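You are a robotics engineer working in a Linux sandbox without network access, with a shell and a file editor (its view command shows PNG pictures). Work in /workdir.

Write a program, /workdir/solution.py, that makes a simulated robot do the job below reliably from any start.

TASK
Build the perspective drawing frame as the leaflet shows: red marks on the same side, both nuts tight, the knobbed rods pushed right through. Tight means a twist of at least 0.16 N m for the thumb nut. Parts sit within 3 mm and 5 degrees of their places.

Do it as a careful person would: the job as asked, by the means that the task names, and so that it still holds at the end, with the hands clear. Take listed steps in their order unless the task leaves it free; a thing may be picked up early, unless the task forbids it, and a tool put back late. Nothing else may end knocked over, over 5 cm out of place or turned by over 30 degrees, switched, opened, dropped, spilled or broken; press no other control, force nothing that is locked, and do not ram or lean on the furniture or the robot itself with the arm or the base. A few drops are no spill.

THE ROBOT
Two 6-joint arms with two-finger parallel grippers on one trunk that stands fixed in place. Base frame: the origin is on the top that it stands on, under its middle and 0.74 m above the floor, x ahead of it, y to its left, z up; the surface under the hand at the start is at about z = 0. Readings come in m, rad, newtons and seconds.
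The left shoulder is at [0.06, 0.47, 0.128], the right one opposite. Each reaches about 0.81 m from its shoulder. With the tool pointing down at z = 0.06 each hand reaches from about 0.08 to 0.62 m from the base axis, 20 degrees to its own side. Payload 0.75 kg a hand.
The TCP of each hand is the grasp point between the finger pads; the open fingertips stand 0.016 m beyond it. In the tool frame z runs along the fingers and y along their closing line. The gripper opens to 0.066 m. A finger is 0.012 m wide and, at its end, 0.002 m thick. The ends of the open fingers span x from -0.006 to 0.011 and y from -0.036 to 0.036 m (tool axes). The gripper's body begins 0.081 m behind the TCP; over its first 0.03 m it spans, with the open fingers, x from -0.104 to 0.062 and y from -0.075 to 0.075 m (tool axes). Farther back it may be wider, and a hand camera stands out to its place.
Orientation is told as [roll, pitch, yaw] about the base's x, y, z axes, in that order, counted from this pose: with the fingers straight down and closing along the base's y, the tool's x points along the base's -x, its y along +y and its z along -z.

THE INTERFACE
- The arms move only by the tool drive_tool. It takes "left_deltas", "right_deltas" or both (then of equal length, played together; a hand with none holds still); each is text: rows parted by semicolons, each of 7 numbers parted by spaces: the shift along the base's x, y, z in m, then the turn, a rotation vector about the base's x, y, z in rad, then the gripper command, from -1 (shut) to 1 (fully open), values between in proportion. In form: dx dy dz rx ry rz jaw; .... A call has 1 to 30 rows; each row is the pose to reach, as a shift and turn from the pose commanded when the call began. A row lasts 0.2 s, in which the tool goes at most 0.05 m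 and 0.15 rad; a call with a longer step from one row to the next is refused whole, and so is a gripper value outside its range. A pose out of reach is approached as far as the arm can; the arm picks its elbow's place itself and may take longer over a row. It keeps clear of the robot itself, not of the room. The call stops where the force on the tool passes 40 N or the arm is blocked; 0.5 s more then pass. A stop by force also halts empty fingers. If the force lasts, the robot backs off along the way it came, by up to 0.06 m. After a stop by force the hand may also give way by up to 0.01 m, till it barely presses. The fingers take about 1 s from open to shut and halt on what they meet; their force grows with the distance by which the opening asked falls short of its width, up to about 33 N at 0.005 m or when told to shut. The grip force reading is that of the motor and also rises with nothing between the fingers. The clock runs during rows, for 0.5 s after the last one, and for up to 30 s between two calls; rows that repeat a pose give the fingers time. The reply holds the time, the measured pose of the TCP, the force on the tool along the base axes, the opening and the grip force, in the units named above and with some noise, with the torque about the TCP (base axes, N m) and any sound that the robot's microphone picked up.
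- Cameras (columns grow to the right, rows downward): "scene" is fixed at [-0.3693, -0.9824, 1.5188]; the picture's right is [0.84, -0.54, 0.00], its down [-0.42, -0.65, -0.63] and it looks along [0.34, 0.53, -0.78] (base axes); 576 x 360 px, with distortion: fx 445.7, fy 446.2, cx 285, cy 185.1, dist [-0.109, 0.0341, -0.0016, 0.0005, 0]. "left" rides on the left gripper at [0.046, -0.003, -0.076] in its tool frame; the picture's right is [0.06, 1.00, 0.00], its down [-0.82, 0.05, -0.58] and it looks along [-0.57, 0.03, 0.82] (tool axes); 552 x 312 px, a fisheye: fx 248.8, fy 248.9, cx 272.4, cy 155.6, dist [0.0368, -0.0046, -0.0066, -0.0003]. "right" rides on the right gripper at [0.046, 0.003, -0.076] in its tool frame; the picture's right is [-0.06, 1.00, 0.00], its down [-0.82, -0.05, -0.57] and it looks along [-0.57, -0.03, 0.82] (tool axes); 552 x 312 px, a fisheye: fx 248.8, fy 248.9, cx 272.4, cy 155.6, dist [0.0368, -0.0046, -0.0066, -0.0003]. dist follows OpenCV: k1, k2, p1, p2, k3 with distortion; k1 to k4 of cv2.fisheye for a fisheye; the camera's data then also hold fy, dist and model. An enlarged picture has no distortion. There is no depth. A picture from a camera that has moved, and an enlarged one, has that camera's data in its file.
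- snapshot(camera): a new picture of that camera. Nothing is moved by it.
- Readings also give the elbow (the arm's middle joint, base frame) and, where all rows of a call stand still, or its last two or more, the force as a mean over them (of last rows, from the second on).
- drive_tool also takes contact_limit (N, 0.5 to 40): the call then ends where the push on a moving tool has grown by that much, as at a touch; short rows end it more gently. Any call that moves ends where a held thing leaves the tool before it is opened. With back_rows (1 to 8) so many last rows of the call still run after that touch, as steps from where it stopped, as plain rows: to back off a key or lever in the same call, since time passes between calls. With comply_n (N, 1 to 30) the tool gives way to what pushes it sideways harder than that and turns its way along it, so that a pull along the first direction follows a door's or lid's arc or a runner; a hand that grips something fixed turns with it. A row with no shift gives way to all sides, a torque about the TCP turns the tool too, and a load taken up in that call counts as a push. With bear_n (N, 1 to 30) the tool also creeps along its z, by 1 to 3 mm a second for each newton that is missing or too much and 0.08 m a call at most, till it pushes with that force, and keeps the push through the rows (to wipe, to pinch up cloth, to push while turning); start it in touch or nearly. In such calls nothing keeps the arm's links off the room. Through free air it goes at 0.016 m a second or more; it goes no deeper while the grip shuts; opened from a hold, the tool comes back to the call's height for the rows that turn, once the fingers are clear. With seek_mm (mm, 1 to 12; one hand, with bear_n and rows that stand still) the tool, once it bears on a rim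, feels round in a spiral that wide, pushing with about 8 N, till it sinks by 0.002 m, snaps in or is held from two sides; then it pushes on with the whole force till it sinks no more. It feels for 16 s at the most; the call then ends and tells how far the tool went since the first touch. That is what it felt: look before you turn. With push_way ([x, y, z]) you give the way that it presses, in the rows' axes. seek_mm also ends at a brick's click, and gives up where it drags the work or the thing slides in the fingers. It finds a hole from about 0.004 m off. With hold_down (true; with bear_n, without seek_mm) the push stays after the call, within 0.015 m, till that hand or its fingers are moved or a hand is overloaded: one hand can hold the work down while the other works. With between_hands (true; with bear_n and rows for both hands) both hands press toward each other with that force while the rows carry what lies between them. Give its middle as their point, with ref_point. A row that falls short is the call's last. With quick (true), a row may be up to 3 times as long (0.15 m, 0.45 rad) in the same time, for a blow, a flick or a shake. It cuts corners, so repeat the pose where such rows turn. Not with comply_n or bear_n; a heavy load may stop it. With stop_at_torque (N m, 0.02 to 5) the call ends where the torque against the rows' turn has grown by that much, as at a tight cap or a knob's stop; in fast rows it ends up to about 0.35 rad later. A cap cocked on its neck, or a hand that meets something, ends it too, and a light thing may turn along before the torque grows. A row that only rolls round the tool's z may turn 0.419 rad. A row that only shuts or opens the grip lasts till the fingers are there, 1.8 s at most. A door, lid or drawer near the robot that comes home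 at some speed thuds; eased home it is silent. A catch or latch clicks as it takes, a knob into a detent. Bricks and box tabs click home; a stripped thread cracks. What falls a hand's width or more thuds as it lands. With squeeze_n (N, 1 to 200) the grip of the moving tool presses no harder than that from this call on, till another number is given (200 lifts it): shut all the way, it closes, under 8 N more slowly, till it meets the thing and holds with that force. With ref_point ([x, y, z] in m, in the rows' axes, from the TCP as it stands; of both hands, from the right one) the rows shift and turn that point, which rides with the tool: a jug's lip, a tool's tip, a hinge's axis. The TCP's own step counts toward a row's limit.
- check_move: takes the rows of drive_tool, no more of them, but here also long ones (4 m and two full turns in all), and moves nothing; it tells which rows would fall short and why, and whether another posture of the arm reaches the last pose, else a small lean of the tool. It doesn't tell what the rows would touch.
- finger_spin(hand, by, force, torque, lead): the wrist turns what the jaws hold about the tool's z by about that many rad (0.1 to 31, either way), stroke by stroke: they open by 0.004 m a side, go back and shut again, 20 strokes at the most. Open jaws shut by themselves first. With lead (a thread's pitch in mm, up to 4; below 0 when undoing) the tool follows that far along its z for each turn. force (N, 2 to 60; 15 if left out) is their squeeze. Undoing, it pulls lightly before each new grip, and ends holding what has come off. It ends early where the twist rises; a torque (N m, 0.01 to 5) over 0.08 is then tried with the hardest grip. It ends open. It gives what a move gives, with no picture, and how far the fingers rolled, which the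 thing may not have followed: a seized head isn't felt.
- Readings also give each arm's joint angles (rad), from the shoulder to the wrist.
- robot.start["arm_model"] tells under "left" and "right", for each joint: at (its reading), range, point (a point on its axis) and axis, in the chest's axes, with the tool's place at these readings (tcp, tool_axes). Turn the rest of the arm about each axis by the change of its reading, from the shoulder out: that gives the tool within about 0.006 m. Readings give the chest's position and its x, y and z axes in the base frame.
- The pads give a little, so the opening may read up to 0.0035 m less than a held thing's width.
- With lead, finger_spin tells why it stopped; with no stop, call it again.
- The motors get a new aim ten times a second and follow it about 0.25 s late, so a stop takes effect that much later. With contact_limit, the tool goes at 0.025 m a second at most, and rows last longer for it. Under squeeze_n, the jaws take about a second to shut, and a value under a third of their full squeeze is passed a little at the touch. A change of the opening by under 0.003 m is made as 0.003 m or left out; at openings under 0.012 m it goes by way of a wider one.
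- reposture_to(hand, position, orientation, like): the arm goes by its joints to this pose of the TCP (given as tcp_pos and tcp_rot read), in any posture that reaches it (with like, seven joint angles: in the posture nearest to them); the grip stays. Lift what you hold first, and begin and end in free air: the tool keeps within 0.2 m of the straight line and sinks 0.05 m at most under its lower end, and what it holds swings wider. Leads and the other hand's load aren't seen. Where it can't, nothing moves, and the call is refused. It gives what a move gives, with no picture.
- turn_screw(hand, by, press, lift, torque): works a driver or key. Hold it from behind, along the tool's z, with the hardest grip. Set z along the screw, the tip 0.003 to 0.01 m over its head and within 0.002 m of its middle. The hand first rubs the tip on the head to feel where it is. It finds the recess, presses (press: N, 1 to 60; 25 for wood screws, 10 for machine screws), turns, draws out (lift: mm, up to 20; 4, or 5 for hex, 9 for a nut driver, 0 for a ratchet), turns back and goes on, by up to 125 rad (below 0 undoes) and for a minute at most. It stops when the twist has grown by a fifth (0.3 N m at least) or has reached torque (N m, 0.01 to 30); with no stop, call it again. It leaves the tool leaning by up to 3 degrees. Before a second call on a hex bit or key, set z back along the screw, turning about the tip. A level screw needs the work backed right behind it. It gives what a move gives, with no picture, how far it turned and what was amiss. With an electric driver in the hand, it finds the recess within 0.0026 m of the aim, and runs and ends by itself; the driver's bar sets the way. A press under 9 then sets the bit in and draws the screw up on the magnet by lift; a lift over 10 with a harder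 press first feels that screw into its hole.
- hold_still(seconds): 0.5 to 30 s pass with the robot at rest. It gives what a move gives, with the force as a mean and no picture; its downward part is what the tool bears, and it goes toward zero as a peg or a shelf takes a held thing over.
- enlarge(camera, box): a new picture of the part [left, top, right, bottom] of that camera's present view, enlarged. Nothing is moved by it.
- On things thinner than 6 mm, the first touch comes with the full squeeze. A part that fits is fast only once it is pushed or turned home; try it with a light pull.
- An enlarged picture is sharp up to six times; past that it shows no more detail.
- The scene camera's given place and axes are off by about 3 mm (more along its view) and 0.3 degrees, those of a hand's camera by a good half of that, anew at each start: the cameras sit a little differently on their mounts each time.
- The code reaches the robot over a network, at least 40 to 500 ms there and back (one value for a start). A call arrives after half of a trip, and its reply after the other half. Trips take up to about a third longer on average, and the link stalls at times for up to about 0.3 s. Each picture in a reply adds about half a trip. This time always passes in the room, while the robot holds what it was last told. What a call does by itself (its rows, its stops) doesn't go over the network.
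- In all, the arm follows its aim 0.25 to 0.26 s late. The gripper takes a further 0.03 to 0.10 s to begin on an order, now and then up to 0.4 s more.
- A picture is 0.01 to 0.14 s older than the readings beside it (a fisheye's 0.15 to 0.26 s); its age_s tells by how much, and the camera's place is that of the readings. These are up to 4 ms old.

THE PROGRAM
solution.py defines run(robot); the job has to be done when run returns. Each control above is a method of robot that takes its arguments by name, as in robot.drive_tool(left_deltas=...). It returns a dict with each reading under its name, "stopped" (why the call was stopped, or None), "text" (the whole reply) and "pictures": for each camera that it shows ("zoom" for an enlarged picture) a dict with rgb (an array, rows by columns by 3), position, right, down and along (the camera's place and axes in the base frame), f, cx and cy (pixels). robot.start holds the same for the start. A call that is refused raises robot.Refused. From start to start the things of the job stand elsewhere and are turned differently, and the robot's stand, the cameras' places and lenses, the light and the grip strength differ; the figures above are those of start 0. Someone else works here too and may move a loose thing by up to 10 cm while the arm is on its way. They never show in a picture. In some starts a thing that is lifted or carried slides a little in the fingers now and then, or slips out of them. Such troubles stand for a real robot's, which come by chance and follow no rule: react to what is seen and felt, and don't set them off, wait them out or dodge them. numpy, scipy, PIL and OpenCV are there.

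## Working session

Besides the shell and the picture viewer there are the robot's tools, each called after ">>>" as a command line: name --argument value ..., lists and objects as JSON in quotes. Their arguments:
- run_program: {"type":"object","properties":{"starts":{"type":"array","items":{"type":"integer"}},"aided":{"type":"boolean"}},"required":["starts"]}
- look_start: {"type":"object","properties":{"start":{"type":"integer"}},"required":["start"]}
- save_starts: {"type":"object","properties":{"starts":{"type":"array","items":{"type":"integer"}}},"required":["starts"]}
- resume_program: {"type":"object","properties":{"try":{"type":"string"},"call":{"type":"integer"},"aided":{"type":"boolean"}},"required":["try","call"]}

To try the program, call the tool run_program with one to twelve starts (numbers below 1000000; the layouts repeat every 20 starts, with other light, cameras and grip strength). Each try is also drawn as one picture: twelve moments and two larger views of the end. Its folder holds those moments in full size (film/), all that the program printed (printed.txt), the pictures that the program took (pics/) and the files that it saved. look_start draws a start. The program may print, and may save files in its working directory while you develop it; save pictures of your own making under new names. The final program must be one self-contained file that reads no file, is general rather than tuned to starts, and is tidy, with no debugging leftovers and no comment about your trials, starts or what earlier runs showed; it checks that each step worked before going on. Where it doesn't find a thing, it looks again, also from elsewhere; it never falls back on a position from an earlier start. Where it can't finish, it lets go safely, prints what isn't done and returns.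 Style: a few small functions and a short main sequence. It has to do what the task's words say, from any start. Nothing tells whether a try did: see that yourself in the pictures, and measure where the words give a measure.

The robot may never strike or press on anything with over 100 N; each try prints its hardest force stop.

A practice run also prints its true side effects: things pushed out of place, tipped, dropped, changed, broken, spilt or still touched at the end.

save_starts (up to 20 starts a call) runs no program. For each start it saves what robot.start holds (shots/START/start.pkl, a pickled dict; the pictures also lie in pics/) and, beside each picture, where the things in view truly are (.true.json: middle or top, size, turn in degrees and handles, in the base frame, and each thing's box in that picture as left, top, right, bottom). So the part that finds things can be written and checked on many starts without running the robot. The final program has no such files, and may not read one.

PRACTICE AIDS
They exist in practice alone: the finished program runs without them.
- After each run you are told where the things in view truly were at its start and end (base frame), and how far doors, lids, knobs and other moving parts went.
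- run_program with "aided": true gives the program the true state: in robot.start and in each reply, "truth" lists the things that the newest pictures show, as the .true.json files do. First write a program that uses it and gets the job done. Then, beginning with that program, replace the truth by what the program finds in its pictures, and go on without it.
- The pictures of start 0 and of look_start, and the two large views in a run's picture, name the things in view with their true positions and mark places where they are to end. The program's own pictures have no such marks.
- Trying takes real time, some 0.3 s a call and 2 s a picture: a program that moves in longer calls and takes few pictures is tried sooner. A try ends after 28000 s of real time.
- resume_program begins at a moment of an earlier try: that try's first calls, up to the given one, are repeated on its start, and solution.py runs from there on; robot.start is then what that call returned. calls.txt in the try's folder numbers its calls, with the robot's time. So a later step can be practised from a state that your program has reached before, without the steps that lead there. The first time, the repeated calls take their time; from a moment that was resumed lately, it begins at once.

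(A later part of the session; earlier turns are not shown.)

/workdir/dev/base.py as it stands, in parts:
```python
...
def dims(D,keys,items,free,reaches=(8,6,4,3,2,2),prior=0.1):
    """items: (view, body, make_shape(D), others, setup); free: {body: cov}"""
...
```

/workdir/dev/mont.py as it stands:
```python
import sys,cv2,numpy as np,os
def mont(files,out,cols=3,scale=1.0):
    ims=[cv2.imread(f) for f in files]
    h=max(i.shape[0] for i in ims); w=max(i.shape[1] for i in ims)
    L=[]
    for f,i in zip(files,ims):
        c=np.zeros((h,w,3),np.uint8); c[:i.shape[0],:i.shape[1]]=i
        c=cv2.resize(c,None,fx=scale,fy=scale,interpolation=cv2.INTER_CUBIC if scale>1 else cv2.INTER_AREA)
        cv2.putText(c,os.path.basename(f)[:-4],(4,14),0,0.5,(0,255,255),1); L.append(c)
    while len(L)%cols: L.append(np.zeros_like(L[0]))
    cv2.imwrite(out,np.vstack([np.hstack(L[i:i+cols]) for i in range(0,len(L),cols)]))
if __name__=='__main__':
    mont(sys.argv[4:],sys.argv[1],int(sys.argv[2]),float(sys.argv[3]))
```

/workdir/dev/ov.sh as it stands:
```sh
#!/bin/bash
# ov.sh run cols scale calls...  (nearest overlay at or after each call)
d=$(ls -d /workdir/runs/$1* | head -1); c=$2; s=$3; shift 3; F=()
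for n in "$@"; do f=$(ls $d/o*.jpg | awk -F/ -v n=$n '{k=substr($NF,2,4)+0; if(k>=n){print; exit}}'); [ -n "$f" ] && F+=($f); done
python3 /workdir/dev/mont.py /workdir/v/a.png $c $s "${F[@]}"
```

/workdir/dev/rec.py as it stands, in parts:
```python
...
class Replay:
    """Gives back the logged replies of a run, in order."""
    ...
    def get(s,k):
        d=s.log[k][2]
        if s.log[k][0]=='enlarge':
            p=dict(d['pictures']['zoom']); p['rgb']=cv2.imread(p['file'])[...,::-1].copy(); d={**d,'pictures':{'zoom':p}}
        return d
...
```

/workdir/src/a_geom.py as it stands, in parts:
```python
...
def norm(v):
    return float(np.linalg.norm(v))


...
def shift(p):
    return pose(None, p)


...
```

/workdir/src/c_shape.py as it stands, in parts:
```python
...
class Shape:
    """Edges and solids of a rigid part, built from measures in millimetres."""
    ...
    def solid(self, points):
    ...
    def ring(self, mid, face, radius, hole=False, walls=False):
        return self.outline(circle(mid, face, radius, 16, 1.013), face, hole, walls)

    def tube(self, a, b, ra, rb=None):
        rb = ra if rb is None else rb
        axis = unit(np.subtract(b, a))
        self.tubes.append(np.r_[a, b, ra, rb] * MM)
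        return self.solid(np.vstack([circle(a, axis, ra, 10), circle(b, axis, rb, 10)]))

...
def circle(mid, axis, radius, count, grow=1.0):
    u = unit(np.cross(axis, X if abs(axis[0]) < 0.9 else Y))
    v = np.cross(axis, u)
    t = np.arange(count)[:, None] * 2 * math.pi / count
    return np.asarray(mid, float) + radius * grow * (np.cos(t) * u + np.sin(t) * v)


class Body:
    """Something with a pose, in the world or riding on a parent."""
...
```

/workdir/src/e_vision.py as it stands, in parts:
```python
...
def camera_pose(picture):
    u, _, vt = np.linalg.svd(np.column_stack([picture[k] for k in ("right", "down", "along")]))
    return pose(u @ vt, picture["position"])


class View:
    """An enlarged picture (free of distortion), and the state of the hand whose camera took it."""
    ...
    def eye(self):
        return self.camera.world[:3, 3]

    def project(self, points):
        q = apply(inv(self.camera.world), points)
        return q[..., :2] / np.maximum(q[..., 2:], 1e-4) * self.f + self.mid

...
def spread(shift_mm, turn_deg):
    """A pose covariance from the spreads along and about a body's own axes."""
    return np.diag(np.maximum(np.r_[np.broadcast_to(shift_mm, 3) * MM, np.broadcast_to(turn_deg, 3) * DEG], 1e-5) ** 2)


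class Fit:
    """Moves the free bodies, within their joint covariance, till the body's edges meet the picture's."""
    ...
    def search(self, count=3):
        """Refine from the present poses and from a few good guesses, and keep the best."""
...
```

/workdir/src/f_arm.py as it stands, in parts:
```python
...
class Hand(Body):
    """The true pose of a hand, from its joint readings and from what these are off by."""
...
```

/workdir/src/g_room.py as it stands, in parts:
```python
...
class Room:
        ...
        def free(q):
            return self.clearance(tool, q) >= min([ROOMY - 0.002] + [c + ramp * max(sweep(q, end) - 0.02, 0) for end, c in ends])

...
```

>>> resume_program --try "017_start5" --call 130 --aided true

```text
start 5: the program ran to its end; ended at 452 s after 67 calls; force stops 0; side effects: none; picture: runs/019_start5/film.png
truly, at the start (base frame, m): weighted base board middle [0.342, 0.003, 0.019], turned -91.0 degrees; drilled upright middle [0.354, 0.362, 0.09], turned -98.0 degrees; drilled upright middle [0.345, 0.297, 0.09], turned -98.0 degrees; plain grid rod middle [0.283, 0.375, 0.085], turned -98.0 degrees; plain grid rod middle [0.277, 0.33, 0.085], turned -98.0 degrees; plain grid rod middle [0.271, 0.286, 0.085], turned -98.0 degrees; sight post middle [0.212, 0.254, 0.031], turned 94.0 degrees; peep sight middle [0.266, 0.238, 0.043], turned -98.0 degrees; knobbed grid rod middle [0.325, -0.323, 0.02], turned 171.0 degrees; knobbed grid rod middle [0.374, -0.33, 0.02], turned 171.0 degrees; head rail middle [0.169, -0.274, 0.008], turned -75.0 degrees; thumb nut middle [0.372, -0.174, 0.009], turned 70.0 degrees; thumb nut middle [0.456, -0.153, 0.009], turned 141.0 degrees; drilled stand middle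 [0.31, 0.297, 0.015], turned -98.0 degrees; notched rest middle [0.35, -0.323, 0.012], turned -98.0 degrees; leaflet middle [0.656, 0.005, 0.133], turned -90.0 degrees
truly, at the end (base frame, m): weighted base board middle [0.23, 0.013, 0.019], turned -96.0 degrees; drilled upright middle [0.285, -0.083, 0.097], turned -95.0 degrees; drilled upright middle [0.303, 0.098, 0.097], turned -96.0 degrees; plain grid rod middle [0.299, -0.032, 0.092], turned -29.0 degrees; plain grid rod middle [0.305, 0.009, 0.092], turned -96.0 degrees; plain grid rod middle [0.308, 0.047, 0.092], turned -99.0 degrees; sight post middle [0.212, 0.254, 0.031], turned 94.0 degrees; peep sight middle [0.266, 0.238, 0.043], turned -98.0 degrees; knobbed grid rod middle [0.325, -0.323, 0.02], turned 171.0 degrees; knobbed grid rod middle [0.374, -0.33, 0.02], turned 171.0 degrees; head rail middle [0.169, -0.274, 0.008], turned -75.0 degrees; thumb nut middle [0.372, -0.174, 0.009], turned 70.0 degrees; drilled stand middle [0.309, 0.297, 0.015], turned -98.0 degrees; notched rest middle [0.35, -0.323, 0.012], turned -98.0 degrees; leaflet middle [0.656, 0.005, 0.133], turned -90.0 degrees
```

>>> resume_program --try "017_start11" --call 186 --aided true

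```text
start 11: the program ran to its end; ended at 435 s after 7 calls; force stops 0; side effects: none; picture: runs/020_start11/film.png
truly, at the start (base frame, m): weighted base board middle [0.238, 0.032, 0.019], turned -104.0 degrees; drilled upright middle [0.316, 0.365, 0.09], turned -89.0 degrees; drilled upright middle [0.318, 0.3, 0.09], turned -89.0 degrees; plain grid rod middle [0.244, 0.366, 0.085], turned -89.0 degrees; plain grid rod middle [0.245, 0.321, 0.085], turned -89.0 degrees; plain grid rod middle [0.246, 0.276, 0.085], turned -89.0 degrees; sight post middle [0.245, 0.43, 0.031], turned 161.0 degrees; peep sight middle [0.249, 0.228, 0.043], turned -89.0 degrees; knobbed grid rod middle [0.339, -0.29, 0.02], turned -179.0 degrees; knobbed grid rod middle [0.389, -0.289, 0.02], turned -179.0 degrees; head rail middle [0.189, -0.325, 0.008], turned 104.0 degrees; thumb nut middle [0.418, -0.053, 0.009], turned 118.0 degrees; thumb nut middle [0.469, -0.167, 0.009], turned -167.0 degrees; drilled stand middle [0.283, 0.294, 0.015], turned -89.0 degrees; leaflet middle [0.56, 0.119, 0.133], turned -91.0 degrees; notched rest middle [0.364, -0.286, 0.012], turned -88.0 degrees
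truly, at the end (base frame, m): weighted base board middle [0.215, 0.038, 0.019], turned -94.0 degrees; drilled upright middle [0.274, -0.057, 0.097], turned -94.0 degrees; drilled upright middle [0.286, 0.124, 0.097], turned -95.0 degrees; plain grid rod middle [0.287, -0.008, 0.092], turned 152.0 degrees; plain grid rod middle [0.289, 0.032, 0.092], turned 18.0 degrees; plain grid rod middle [0.292, 0.072, 0.092], turned -97.0 degrees; sight post middle [0.245, 0.43, 0.031], turned 161.0 degrees; peep sight middle [0.249, 0.228, 0.043], turned -88.0 degrees; knobbed grid rod middle [0.339, -0.29, 0.02], turned -179.0 degrees; knobbed grid rod middle [0.389, -0.289, 0.02], turned -179.0 degrees; head rail middle [0.283, 0.032, 0.165], turned -94.0 degrees; thumb nut middle [0.418, -0.053, 0.009], turned 118.0 degrees; thumb nut middle [0.469, -0.167, 0.009], turned -167.0 degrees; notched rest middle [0.364, -0.286, 0.012], turned -88.0 degrees; leaflet middle [0.56, 0.119, 0.133], turned -91.0 degrees; drilled stand middle [0.282, 0.294, 0.015], turned -88.0 degrees
Not done: the nut is not where it was
```

```bash
cd /workdir; grep "peck\|tip sw\|press_home" runs/019*/trace.txt | cut -c1-100 | sed 's/ [0-9]*s\]/]/; s/   */ /g' | tr '\n' ' '; echo; cut -c1-150 runs/020*/trace.txt; python3 - <<'EOF'
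import cv2,glob
f=sorted(glob.glob('/workdir/runs/020*/o*.jpg'))[-1]; a=cv2.imread(f); g=sorted(glob.glob('/workdir/runs/020*/pics/*zoom.png'))[-1]; b=cv2.imread(g)
import numpy as np
cv2.imwrite('/workdir/v/a.png',cv2.resize(np.hstack([a[190:380,170:370],b[190:380,170:370]]),None,fx=2.5,fy=2.5,interpolation=cv2.INTER_CUBIC))
EOF
```

```text
[11] tip swung (-2.2 6.1 0.0) [13] tip swung (-1.6 4.2 -0.0) [15] tip swung (0.2 -0.6 0.0) [16] peck rod (-0.1 -0.8 0.1) [19] press_home -> True (1.6 -2.0 -0.5) [33] tip swung (-0.0 -0.0 0.0) [35] tip swung (-0.1 -1.4 0.0) [38] tip swung (-0.0 -0.5 0.0) [39] peck rod (-0.9 0.3 1.9) [42] press_home -> True (2.3 -0.4 -2.0) [55] tip swung (-1.1 3.0 0.0) [58] tip swung (0.5 -1.4 0.0) [60] tip swung (0.1 -0.3 -0.0) [61] peck rod (0.1 -0.3 0.2) [64] press_home -> True (0.9 0.8 -2.0) 
[1 419s] install ===== nut
[1 419s] fetch nut (466.2 -167.4 8.5) yaw 36.5 z (0.0 0.0 1.0) by right tilt 0 w 24 cost 2.1 cpu 2
[3 429s]    r n33 to (466.5 -167.3 77.0) miss (1.8 -0.8 0.9)(-0.1 0.6 -0.2) F(6.1 4.9 -0.1) op 41.7  
[4 429s]    fit@4 nut 0.61x65 moved (3.1 1.8 0.7)(0.2 -0.2 0.3) 
[5 432s]    r n9 to (468.1 -166.3 57.0) miss (-0.9 2.3 -1.2)(-0.1 -0.2 0.3) F(0.4 0.6 0.2) op 41.7  
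[6 435s]    r n9 to (468.1 -166.3 57.0) miss (-0.5 0.2 1.5)(-0.2 -0.1 0.1) F(-0.4 1.4 2.3) op 41.7  
[7 435s]    fit@7 nut 0.59x118 moved (0.1 0.5 -1.9)(-0.1 0.1 -0.2) REJECTED
[7 435s] TROUBLE in fetch the nut is not where it was
[7 435s] TROUBLE in install the nut is not where it was
[7 435s] cpu 2.634288455
```

View /workdir/v/a.png

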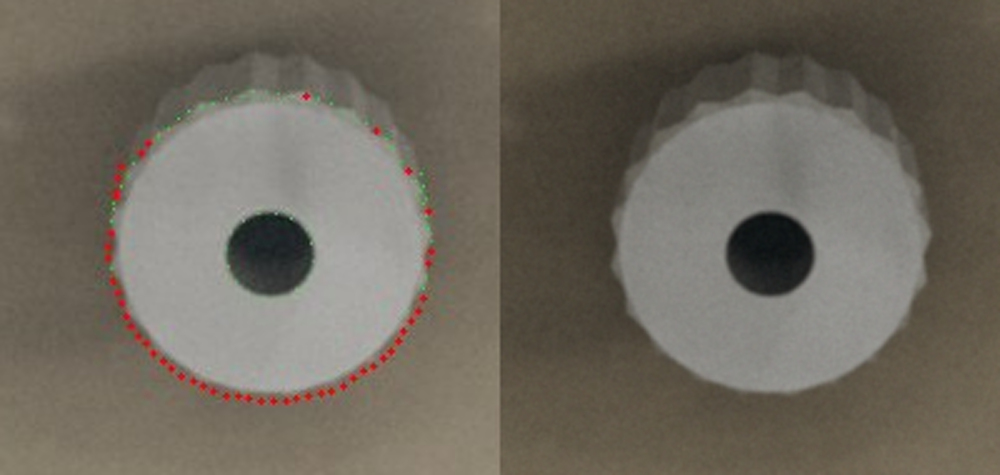

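```bash
cd /workdir && cat > dev/n1.py <<'EOF'
from rec import *
def views(run,calls):
    R=Replay(run); out=[]
    for k in calls:
        n,kw,d=R.log[k]; p=R.get(k)['pictures']['zoom']; h=Hand(kw['camera']); h.shape=None; h.T=camera_pose(p); cam=Body('c',T=np.eye(4),parent=h); v=View(p,cam); v.truth=d['truth']; out.append(v)
    return out
if __name__=='__main__':
    def mk(D):
        s=Shape().tube((0,0,D['z0']),(0,0,16.5),D['rk']).tube((0,0,0),(0,0,6),7); s.solid(circle((0,0,17),Z,11,12).tolist()+[[0,0,10]])
        return s.ring((0,0,17),Z,D['r']).ring((0,0,17),Z,D['h'],hole=True).ring((0,0,D['z0']),-Z,D['rk'],walls=True)
    D=dict(z0=8,rk=11.7,r=11.15,h=3.27); items=[]; free={}
    for v in views('020',[4,7])+views('017_start11',[189,191])+views('014_start10',[k for k in range(293,303) if Replay('014_start10').log[k][0]=='enlarge'][:2]):
        c=min((np.array(t['centre']) for t in v.truth if 'nut' in t['name']),key=lambda c:norm(v.project(c)-v.size/2))
        b=Body('n',mk(D),shift(c*(1,1,0))); f=Fit(v,b,[b],spread((12,12,6),(2,2,0)),[]).search(); print(f.share,b.T[:3,3]*1e3,(v.eye-b.T[:3,3])*1e3)
        items.append((v,b,mk,[],None)); free[b]=spread((5,5,1),(1,1,0))
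    dims(D,['z0','r','h'],items,free,prior=0.01)
EOF
cd dev; OMP_NUM_THREADS=1 python3 n1.py; cd ..; dev/ov.sh 014_start10 3 0.8 304 306 316
```

```text
0.719273569636026 [ 463.61 -168.44    5.39] [ -1.91 -56.16 151.81]
0.8483128159058787 [ 464.54 -169.54    4.98] [ -2.94 -52.86 133.42]
0.7408362102704134 [ 463.63 -168.28    5.25] [ -2.63 -56.42 151.95]
0.8336995088141819 [ 464.82 -169.41    5.23] [ -2.62 -51.89 130.97]
0.7998377888839228 [ 503.41 -224.29    2.93] [-54.31 -16.01 149.67]
0.881609557695308 [ 503.89 -224.58    1.11] [-50.99 -16.72 131.79]
{'z0': (8.49, 0.23), 'r': (11.34, 0.04), 'h': (3.12, 0.04)} share [0.77 0.78 0.86]
```

View /workdir/v/a.png

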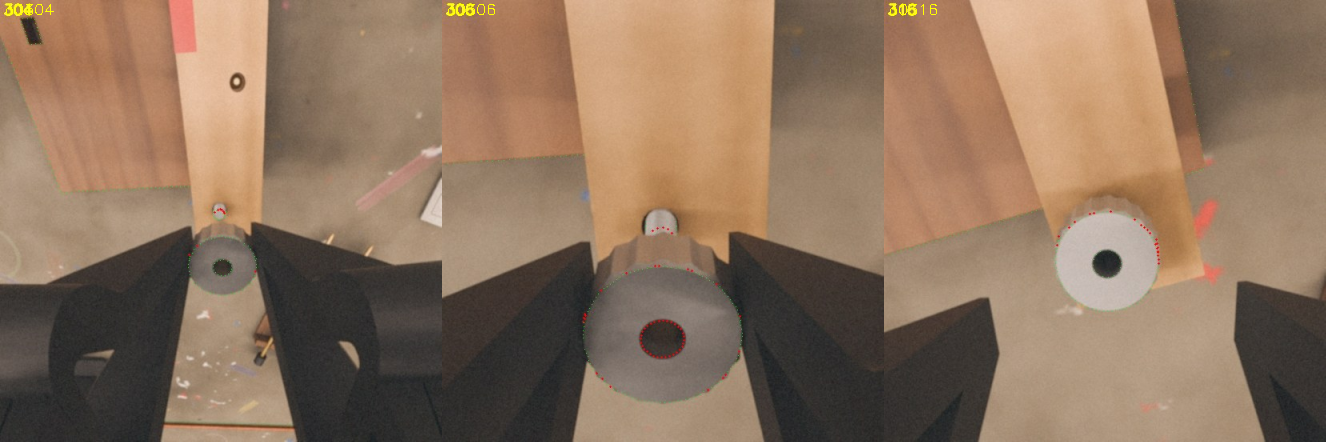

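```bash
cd /workdir; wc -l src/*.py dev/*.py; cat src/a_geom.py src/b_kin.py src/c_shape.py
```

```text
    91 src/a_geom.py
    72 src/b_kin.py
   156 src/c_shape.py
   145 src/d_parts.py
   358 src/e_vision.py
   197 src/f_arm.py
    70 src/g_room.py
   159 src/h_world.py
   104 src/i_carry.py
   136 src/j_board.py
   286 src/k_build.py
    10 src/m_main.py
     8 dev/b1.py
    33 dev/base.py
    17 dev/cover.py
    34 dev/d1.py
    30 dev/draw.py
     5 dev/e.py
    41 dev/explore.py
    30 dev/fr.py
    16 dev/fr2.py
    16 dev/fr3.py
    30 dev/fr4.py
    14 dev/j1.py
    29 dev/k1.py
    24 dev/k2.py
    16 dev/k3.py
    18 dev/lay.py
    41 dev/lib0.py
    23 dev/log.py
    57 dev/m1.py
    18 dev/m2.py
    21 dev/m3.py
    41 dev/m4.py
    35 dev/mock.py
    13 dev/mont.py
    16 dev/n1.py
    27 dev/p1.py
    19 dev/q1.py
    12 dev/q2.py
    15 dev/q3.py
    33 dev/rec.py
     9 dev/rs.py
    20 dev/s1.py
    14 dev/sheet.py
     7 dev/t1.py
    98 dev/trace.py
    15 dev/tru.py
    14 dev/tw.py
    12 dev/util.py
     8 dev/v1.py
     3 dev/v2.py
    26 dev/views.py
    16 dev/x1.py
    39 dev/x2.py
    50 dev/x3.py
    37 dev/x4.py
    11 dev/x5.py
    21 dev/x6.py
    14 dev/x7.py
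  2930 total
import collections
import functools
import itertools
import math

import cv2
import numpy as np
from scipy.linalg import block_diag
from scipy.spatial import ConvexHull
from scipy.spatial.transform import Rotation

MM = 0.001
DEG = math.pi / 180
X, Y, Z = np.eye(3)


# ---------------------------------------------------------------- geometry

def unit(v):
    v = np.asarray(v, float)
    return v / (np.linalg.norm(v, axis=-1, keepdims=True) + 1e-12)


def norm(v):
    return float(np.linalg.norm(v))


def rot(v):
    return cv2.Rodrigues(np.asarray(v, float))[0]


def rotvec(R):
    return Rotation.from_matrix(R).as_rotvec()


def pose(R=None, p=(0, 0, 0)):
    T = np.eye(4)
    if R is not None:
        T[:3, :3] = R
    T[:3, 3] = p
    return T


def shift(p):
    return pose(None, p)


def turn(v):
    return pose(rot(v))


def twist(d):
    return pose(rot(d[3:]), d[:3])


def inv(T):
    return pose(T[:3, :3].T, -T[:3, :3].T @ T[:3, 3])


def apply(T, P):
    return np.asarray(P, float) @ T[:3, :3].T + T[:3, 3]


def wrap(a):
    return (a + math.pi) % (2 * math.pi) - math.pi


def yaw_of(T):
    return math.atan2(T[1, 0], T[0, 0])


def flat(x, y, yaw, z=0.0):
    return pose(rot(Z * yaw), (x, y, z))


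def angle(a, b):
    return math.atan2(norm(np.cross(a, b)), float(np.dot(a, b)))


def swing(a, b):
    """The shortest turn that takes direction a to direction b."""
    return rot(unit(np.cross(a, b)) * angle(a, b))


def gap(A, B):
    """Shift and rotation vector, in base axes, that take pose A to pose B."""
    return np.r_[B[:3, 3] - A[:3, 3], rotvec(B[:3, :3] @ A[:3, :3].T)]


def moved(A, d):
    return pose(rot(d[3:]) @ A[:3, :3], A[:3, 3] + d[:3])


# ---------------------------------------------------------------- the arms' geometry

DOWN = np.diag([-1.0, 1.0, -1.0])
SIDE = {"left": -1, "right": 1}
UPPER_ARM, ELBOW_BEND, FOREARM, HAND_LENGTH = 0.30594, 0.19740, 0.300, 0.1997
JOINT_LOW = np.array([-1.2, -1.4, 0.4, -2.6, 0.1, -3.054])
JOINT_HIGH = np.array([2.2, 1.222, 2.9, 2.6, 2.199, 3.054])
LENS = np.array([0.046, 0.0, -0.076])


def shoulder(side):
    return np.array([0.06, -0.47 * SIDE[side], 0.128])


def arm_frames(side, q):
    """Tool pose, and a point and the axis of each joint, for six joint angles."""
    s = SIDE[side]
    R1 = rot(Z * s * q[0])
    elbow = shoulder(side) + R1 @ rot(Y * (q[1] + ELBOW_BEND)) @ Z * UPPER_ARM
    R3 = R1 @ rot(Y * (q[1] + q[2]))
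    wrist = elbow + R3[:, 2] * FOREARM
    R4 = R3 @ rot(Z * s * q[3])
    R6 = R4 @ rot(Y * q[4]) @ rot(Z * s * q[5])
    points = np.array([shoulder(side), shoulder(side), elbow, wrist, wrist, wrist])
    axes = np.array([Z * s, R1[:, 1], R1[:, 1], R3[:, 2] * s, R4[:, 1], R6[:, 2] * s])
    return pose(R6, wrist + R6[:, 2] * HAND_LENGTH), points, axes


def jacobian(side, q):
    T, points, axes = arm_frames(side, q)
    return np.vstack([np.cross(axes, T[:3, 3] - points).T, axes.T])


def joint_angles(side, T):
    """Joint angles (..., 6) for tool poses (..., 4, 4), with the wrist bent downward; NaN out of reach."""
    s = SIDE[side]
    w = T[..., :3, 3] - T[..., :3, 2] * HAND_LENGTH - shoulder(side)
    heading, far = np.arctan2(w[..., 1], w[..., 0]), np.linalg.norm(w, axis=-1)
    with np.errstate(invalid="ignore"):
        lift = np.arccos((UPPER_ARM ** 2 + far ** 2 - FOREARM ** 2) / (2 * UPPER_ARM * far))
        fold = np.arccos((far ** 2 - UPPER_ARM ** 2 - FOREARM ** 2) / (2 * UPPER_ARM * FOREARM))
    upper = np.arccos(w[..., 2] / far) - lift
    ch, sh, cf, sf = np.cos(heading), np.sin(heading), np.cos(upper + fold), np.sin(upper + fold)
    back = np.stack([ch * cf, sh * cf, -sf, -sh, ch, 0 * ch, ch * sf, sh * sf, cf], -1)
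    M = back.reshape(*ch.shape, 3, 3) @ T[..., :3, :3]
    roll, spin = np.arctan2(M[..., 1, 2], M[..., 0, 2]), np.arctan2(M[..., 2, 1], -M[..., 2, 0])
    pitch = np.arccos(np.clip(M[..., 2, 2], -1, 1))
    return np.stack([s * heading, upper - ELBOW_BEND, fold + ELBOW_BEND, s * roll, pitch, s * spin], -1)


def leeway(q):
    """How far each joint is from its limits, and the wrist from standing right over the shoulder."""
    out = UPPER_ARM * np.sin(q[..., 1:2] + ELBOW_BEND) + FOREARM * np.sin(q[..., 1:2] + q[..., 2:3])
    return np.nan_to_num(np.concatenate([np.minimum(q - JOINT_LOW, JOINT_HIGH - q), 5 * (out - 0.06)], -1), nan=-1)


def within_limits(q, margin):
    return leeway(q).min(-1) > margin


def read_pose(reply, side):
    return pose(Rotation.from_euler("xyz", reply[side + "_tcp_rot"]).as_matrix() @ DOWN, reply[side + "_tcp_pos"])


def read_joints(reply, side):
    """The six joint readings, refined by the reading of the tool's pose."""
    q = np.delete(np.array(reply[side + "_joint angles"], float), 2)
    trust = np.array([4, 4, 4, 0.4, 0.4, 0.4])
    J = jacobian(side, q) * trust[:, None]
    return q + np.linalg.solve(J.T @ J + np.eye(6), J.T @ (trust * gap(arm_frames(side, q)[0], read_pose(reply, side))))


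# ---------------------------------------------------------------- shapes

class Shape:
    """Edges and solids of a rigid part, built from measures in millimetres."""

    def __init__(self):
        self.lines, self.tubes, self.solids, self.corners, self.skin = [], [], [], [], np.zeros((0, 3))

    def solid(self, points):
        points = np.array(points, float) * MM
        hull = ConvexHull(points)
        self.corners.append(points)
        self.solids.append(np.unique(hull.equations.round(7), axis=0))
        ribs = points[np.unique(np.sort(hull.simplices[:, [0, 1, 1, 2, 2, 0]].reshape(-1, 2)), axis=0)]
        skin = np.vstack([points] + [np.linspace(a, b, int(norm(b - a) / 0.006) + 2) for a, b in ribs])
        self.skin = np.vstack([self.skin, skin[np.unique(np.round(skin / 0.004), axis=0, return_index=True)[1]]])
        return self

    def add(self, other, T):
        """Take in another shape that stands at this pose."""
        R = T[:3, :3]
        self.lines += [np.r_[apply(T, l[:6].reshape(2, 3)).ravel(), (l[6:].reshape(3, 3) @ R.T).ravel()] for l in other.lines]
        self.tubes += [np.r_[apply(T, t[:6].reshape(2, 3)).ravel(), t[6:]] for t in other.tubes]
        self.corners += [apply(T, points) for points in other.corners]
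        self.solids += [planes @ inv(T) for planes in other.solids]
        self.skin = np.vstack([self.skin, apply(T, other.skin)])
        return self

    def line(self, a, b, face, other=None, dark=(0, 0, 0)):
        """An edge between two faces; dark points to the side of a hole."""
        other = face if other is None else other
        self.lines.append(np.r_[np.multiply(a, MM), np.multiply(b, MM), face, other, dark])
        return self

    def block(self, lo, hi):
        return self.solid(list(itertools.product(*zip(lo, hi))))

    def box(self, lo, hi, skip=lambda mid: False):
        self.block(lo, hi)
        for k, (s, t) in itertools.product(range(3), itertools.product((0, 1), repeat=2)):
            i, j = (k + 1) % 3, (k + 2) % 3
            a, b = np.array(lo, float), np.array(hi, float)
            a[i] = b[i] = (lo, hi)[s][i]
            a[j] = b[j] = (lo, hi)[t][j]
            if not skip((a + b) / 2):
                self.line(a, b, np.eye(3)[i] * (2 * s - 1), np.eye(3)[j] * (2 * t - 1))
        return self

    def outline(self, points, face, hole=False, walls=False):
        points = np.array(points, float)
        mid = points.mean(0)
        for a, b in zip(points, np.roll(points, -1, 0)):
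            inward = unit(np.cross(face, b - a))
            inward *= np.sign(inward @ (mid - a))
            self.line(a, b, face, -inward if walls else None, inward * hole)
        return self

    def slot(self, x, y, z, wide, deep):
        corners = [(x + i * wide / 2, y + j * deep / 2, z) for i, j in ((-1, -1), (1, -1), (1, 1), (-1, 1))]
        return self.outline(corners, Z, hole=True)

    def ring(self, mid, face, radius, hole=False, walls=False):
        return self.outline(circle(mid, face, radius, 16, 1.013), face, hole, walls)

    def tube(self, a, b, ra, rb=None):
        rb = ra if rb is None else rb
        axis = unit(np.subtract(b, a))
        self.tubes.append(np.r_[a, b, ra, rb] * MM)
        return self.solid(np.vstack([circle(a, axis, ra, 10), circle(b, axis, rb, 10)]))

    def edges(self, eye):
        """The lines that face a camera at eye, with the outlines of round bodies."""
        found = list(self.lines)
        for tube in self.tubes:
            a, b, ra, rb = tube[:3], tube[3:6], tube[6], tube[7]
            axis = unit(b - a)
            off = eye - a - axis * ((eye - a) @ axis)
            c = (ra + (rb - ra) * ((eye - a) @ axis) / norm(b - a)) / max(norm(off), 1e-6)
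            if abs(c) < 0.8:
                for side in (-1, 1):
                    n = unit(off) * c + side * math.sqrt(1 - c * c) * unit(np.cross(axis, off))
                    look = unit(eye - a)
                    found.append(np.r_[a + n * ra, b + n * rb, look, look, 0, 0, 0])
        found = np.array(found).reshape(-1, 15)
        look = unit(eye - (found[:, :3] + found[:, 3:6]) / 2)
        facing = np.maximum((found[:, 6:9] * look).sum(1), (found[:, 9:12] * look).sum(1))
        return found[facing > 0.12]

    def hides(self, eye, points, margin):
        """Which of the points lie behind this shape, seen from eye."""
        hidden = np.zeros(len(points), bool)
        rays = points - eye
        for planes in self.solids:
            start = planes[:, :3] @ eye + planes[:, 3] - margin
            if start.max() < 0:
                continue
            rate = rays @ planes[:, :3].T
            rate[np.abs(rate) < 1e-12] = 1e-12
            t = -start / rate
            enter = np.where(rate < 0, t, 0).max(1)
            leave = np.where(rate > 0, t, 1).min(1)
            hidden |= np.maximum(enter, 0) < np.minimum(leave, 1)
        return hidden

    def bounds(self):
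        return np.array([[f(points, 0) for points in self.corners] for f in (np.min, np.max)])

    def distance(self, points, cap):
        """About how far the nearest of the points is from the solids, up to cap; below zero inside."""
        lo, hi = self.bounds[0] - cap, self.bounds[1] + cap
        points = points[((points > lo.min(0)) & (points < hi.max(0))).all(1)]
        if len(points):
            for k in np.flatnonzero(((lo < points.max(0)) & (hi > points.min(0))).all(1)):
                cap = min(cap, (self.solids[k][:, :3] @ points.T + self.solids[k][:, 3:]).max(0).min())
        return cap

    def apart(self, other, T, cap):
        """About how far this shape is from another that stands at this pose."""
        return other.distance(apply(inv(T), self.skin), self.distance(apply(T, other.skin), cap))


def circle(mid, axis, radius, count, grow=1.0):
    u = unit(np.cross(axis, X if abs(axis[0]) < 0.9 else Y))
    v = np.cross(axis, u)
    t = np.arange(count)[:, None] * 2 * math.pi / count
    return np.asarray(mid, float) + radius * grow * (np.cos(t) * u + np.sin(t) * v)


class Body:
    """Something with a pose, in the world or riding on a parent."""

    jitter = np.zeros((6, 6))

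    def __init__(self, name, shape=None, T=None, parent=None):
        self.name, self.shape, self.parent = name, shape, parent
        self.T = np.eye(4) if T is None else T

    @property
    def world(self):
        return self.T if self.parent is None else self.parent.world @ self.T

    def chain(self):
        return [self] + (self.parent.chain() if self.parent else [])

    def attach(self, parent):
        self.T = self.world if parent is None else inv(parent.world) @ self.world
        self.parent = parent

    def rates(self):
        return np.eye(6)

    def correct(self, change):
        self.T = self.T @ twist(change)
```

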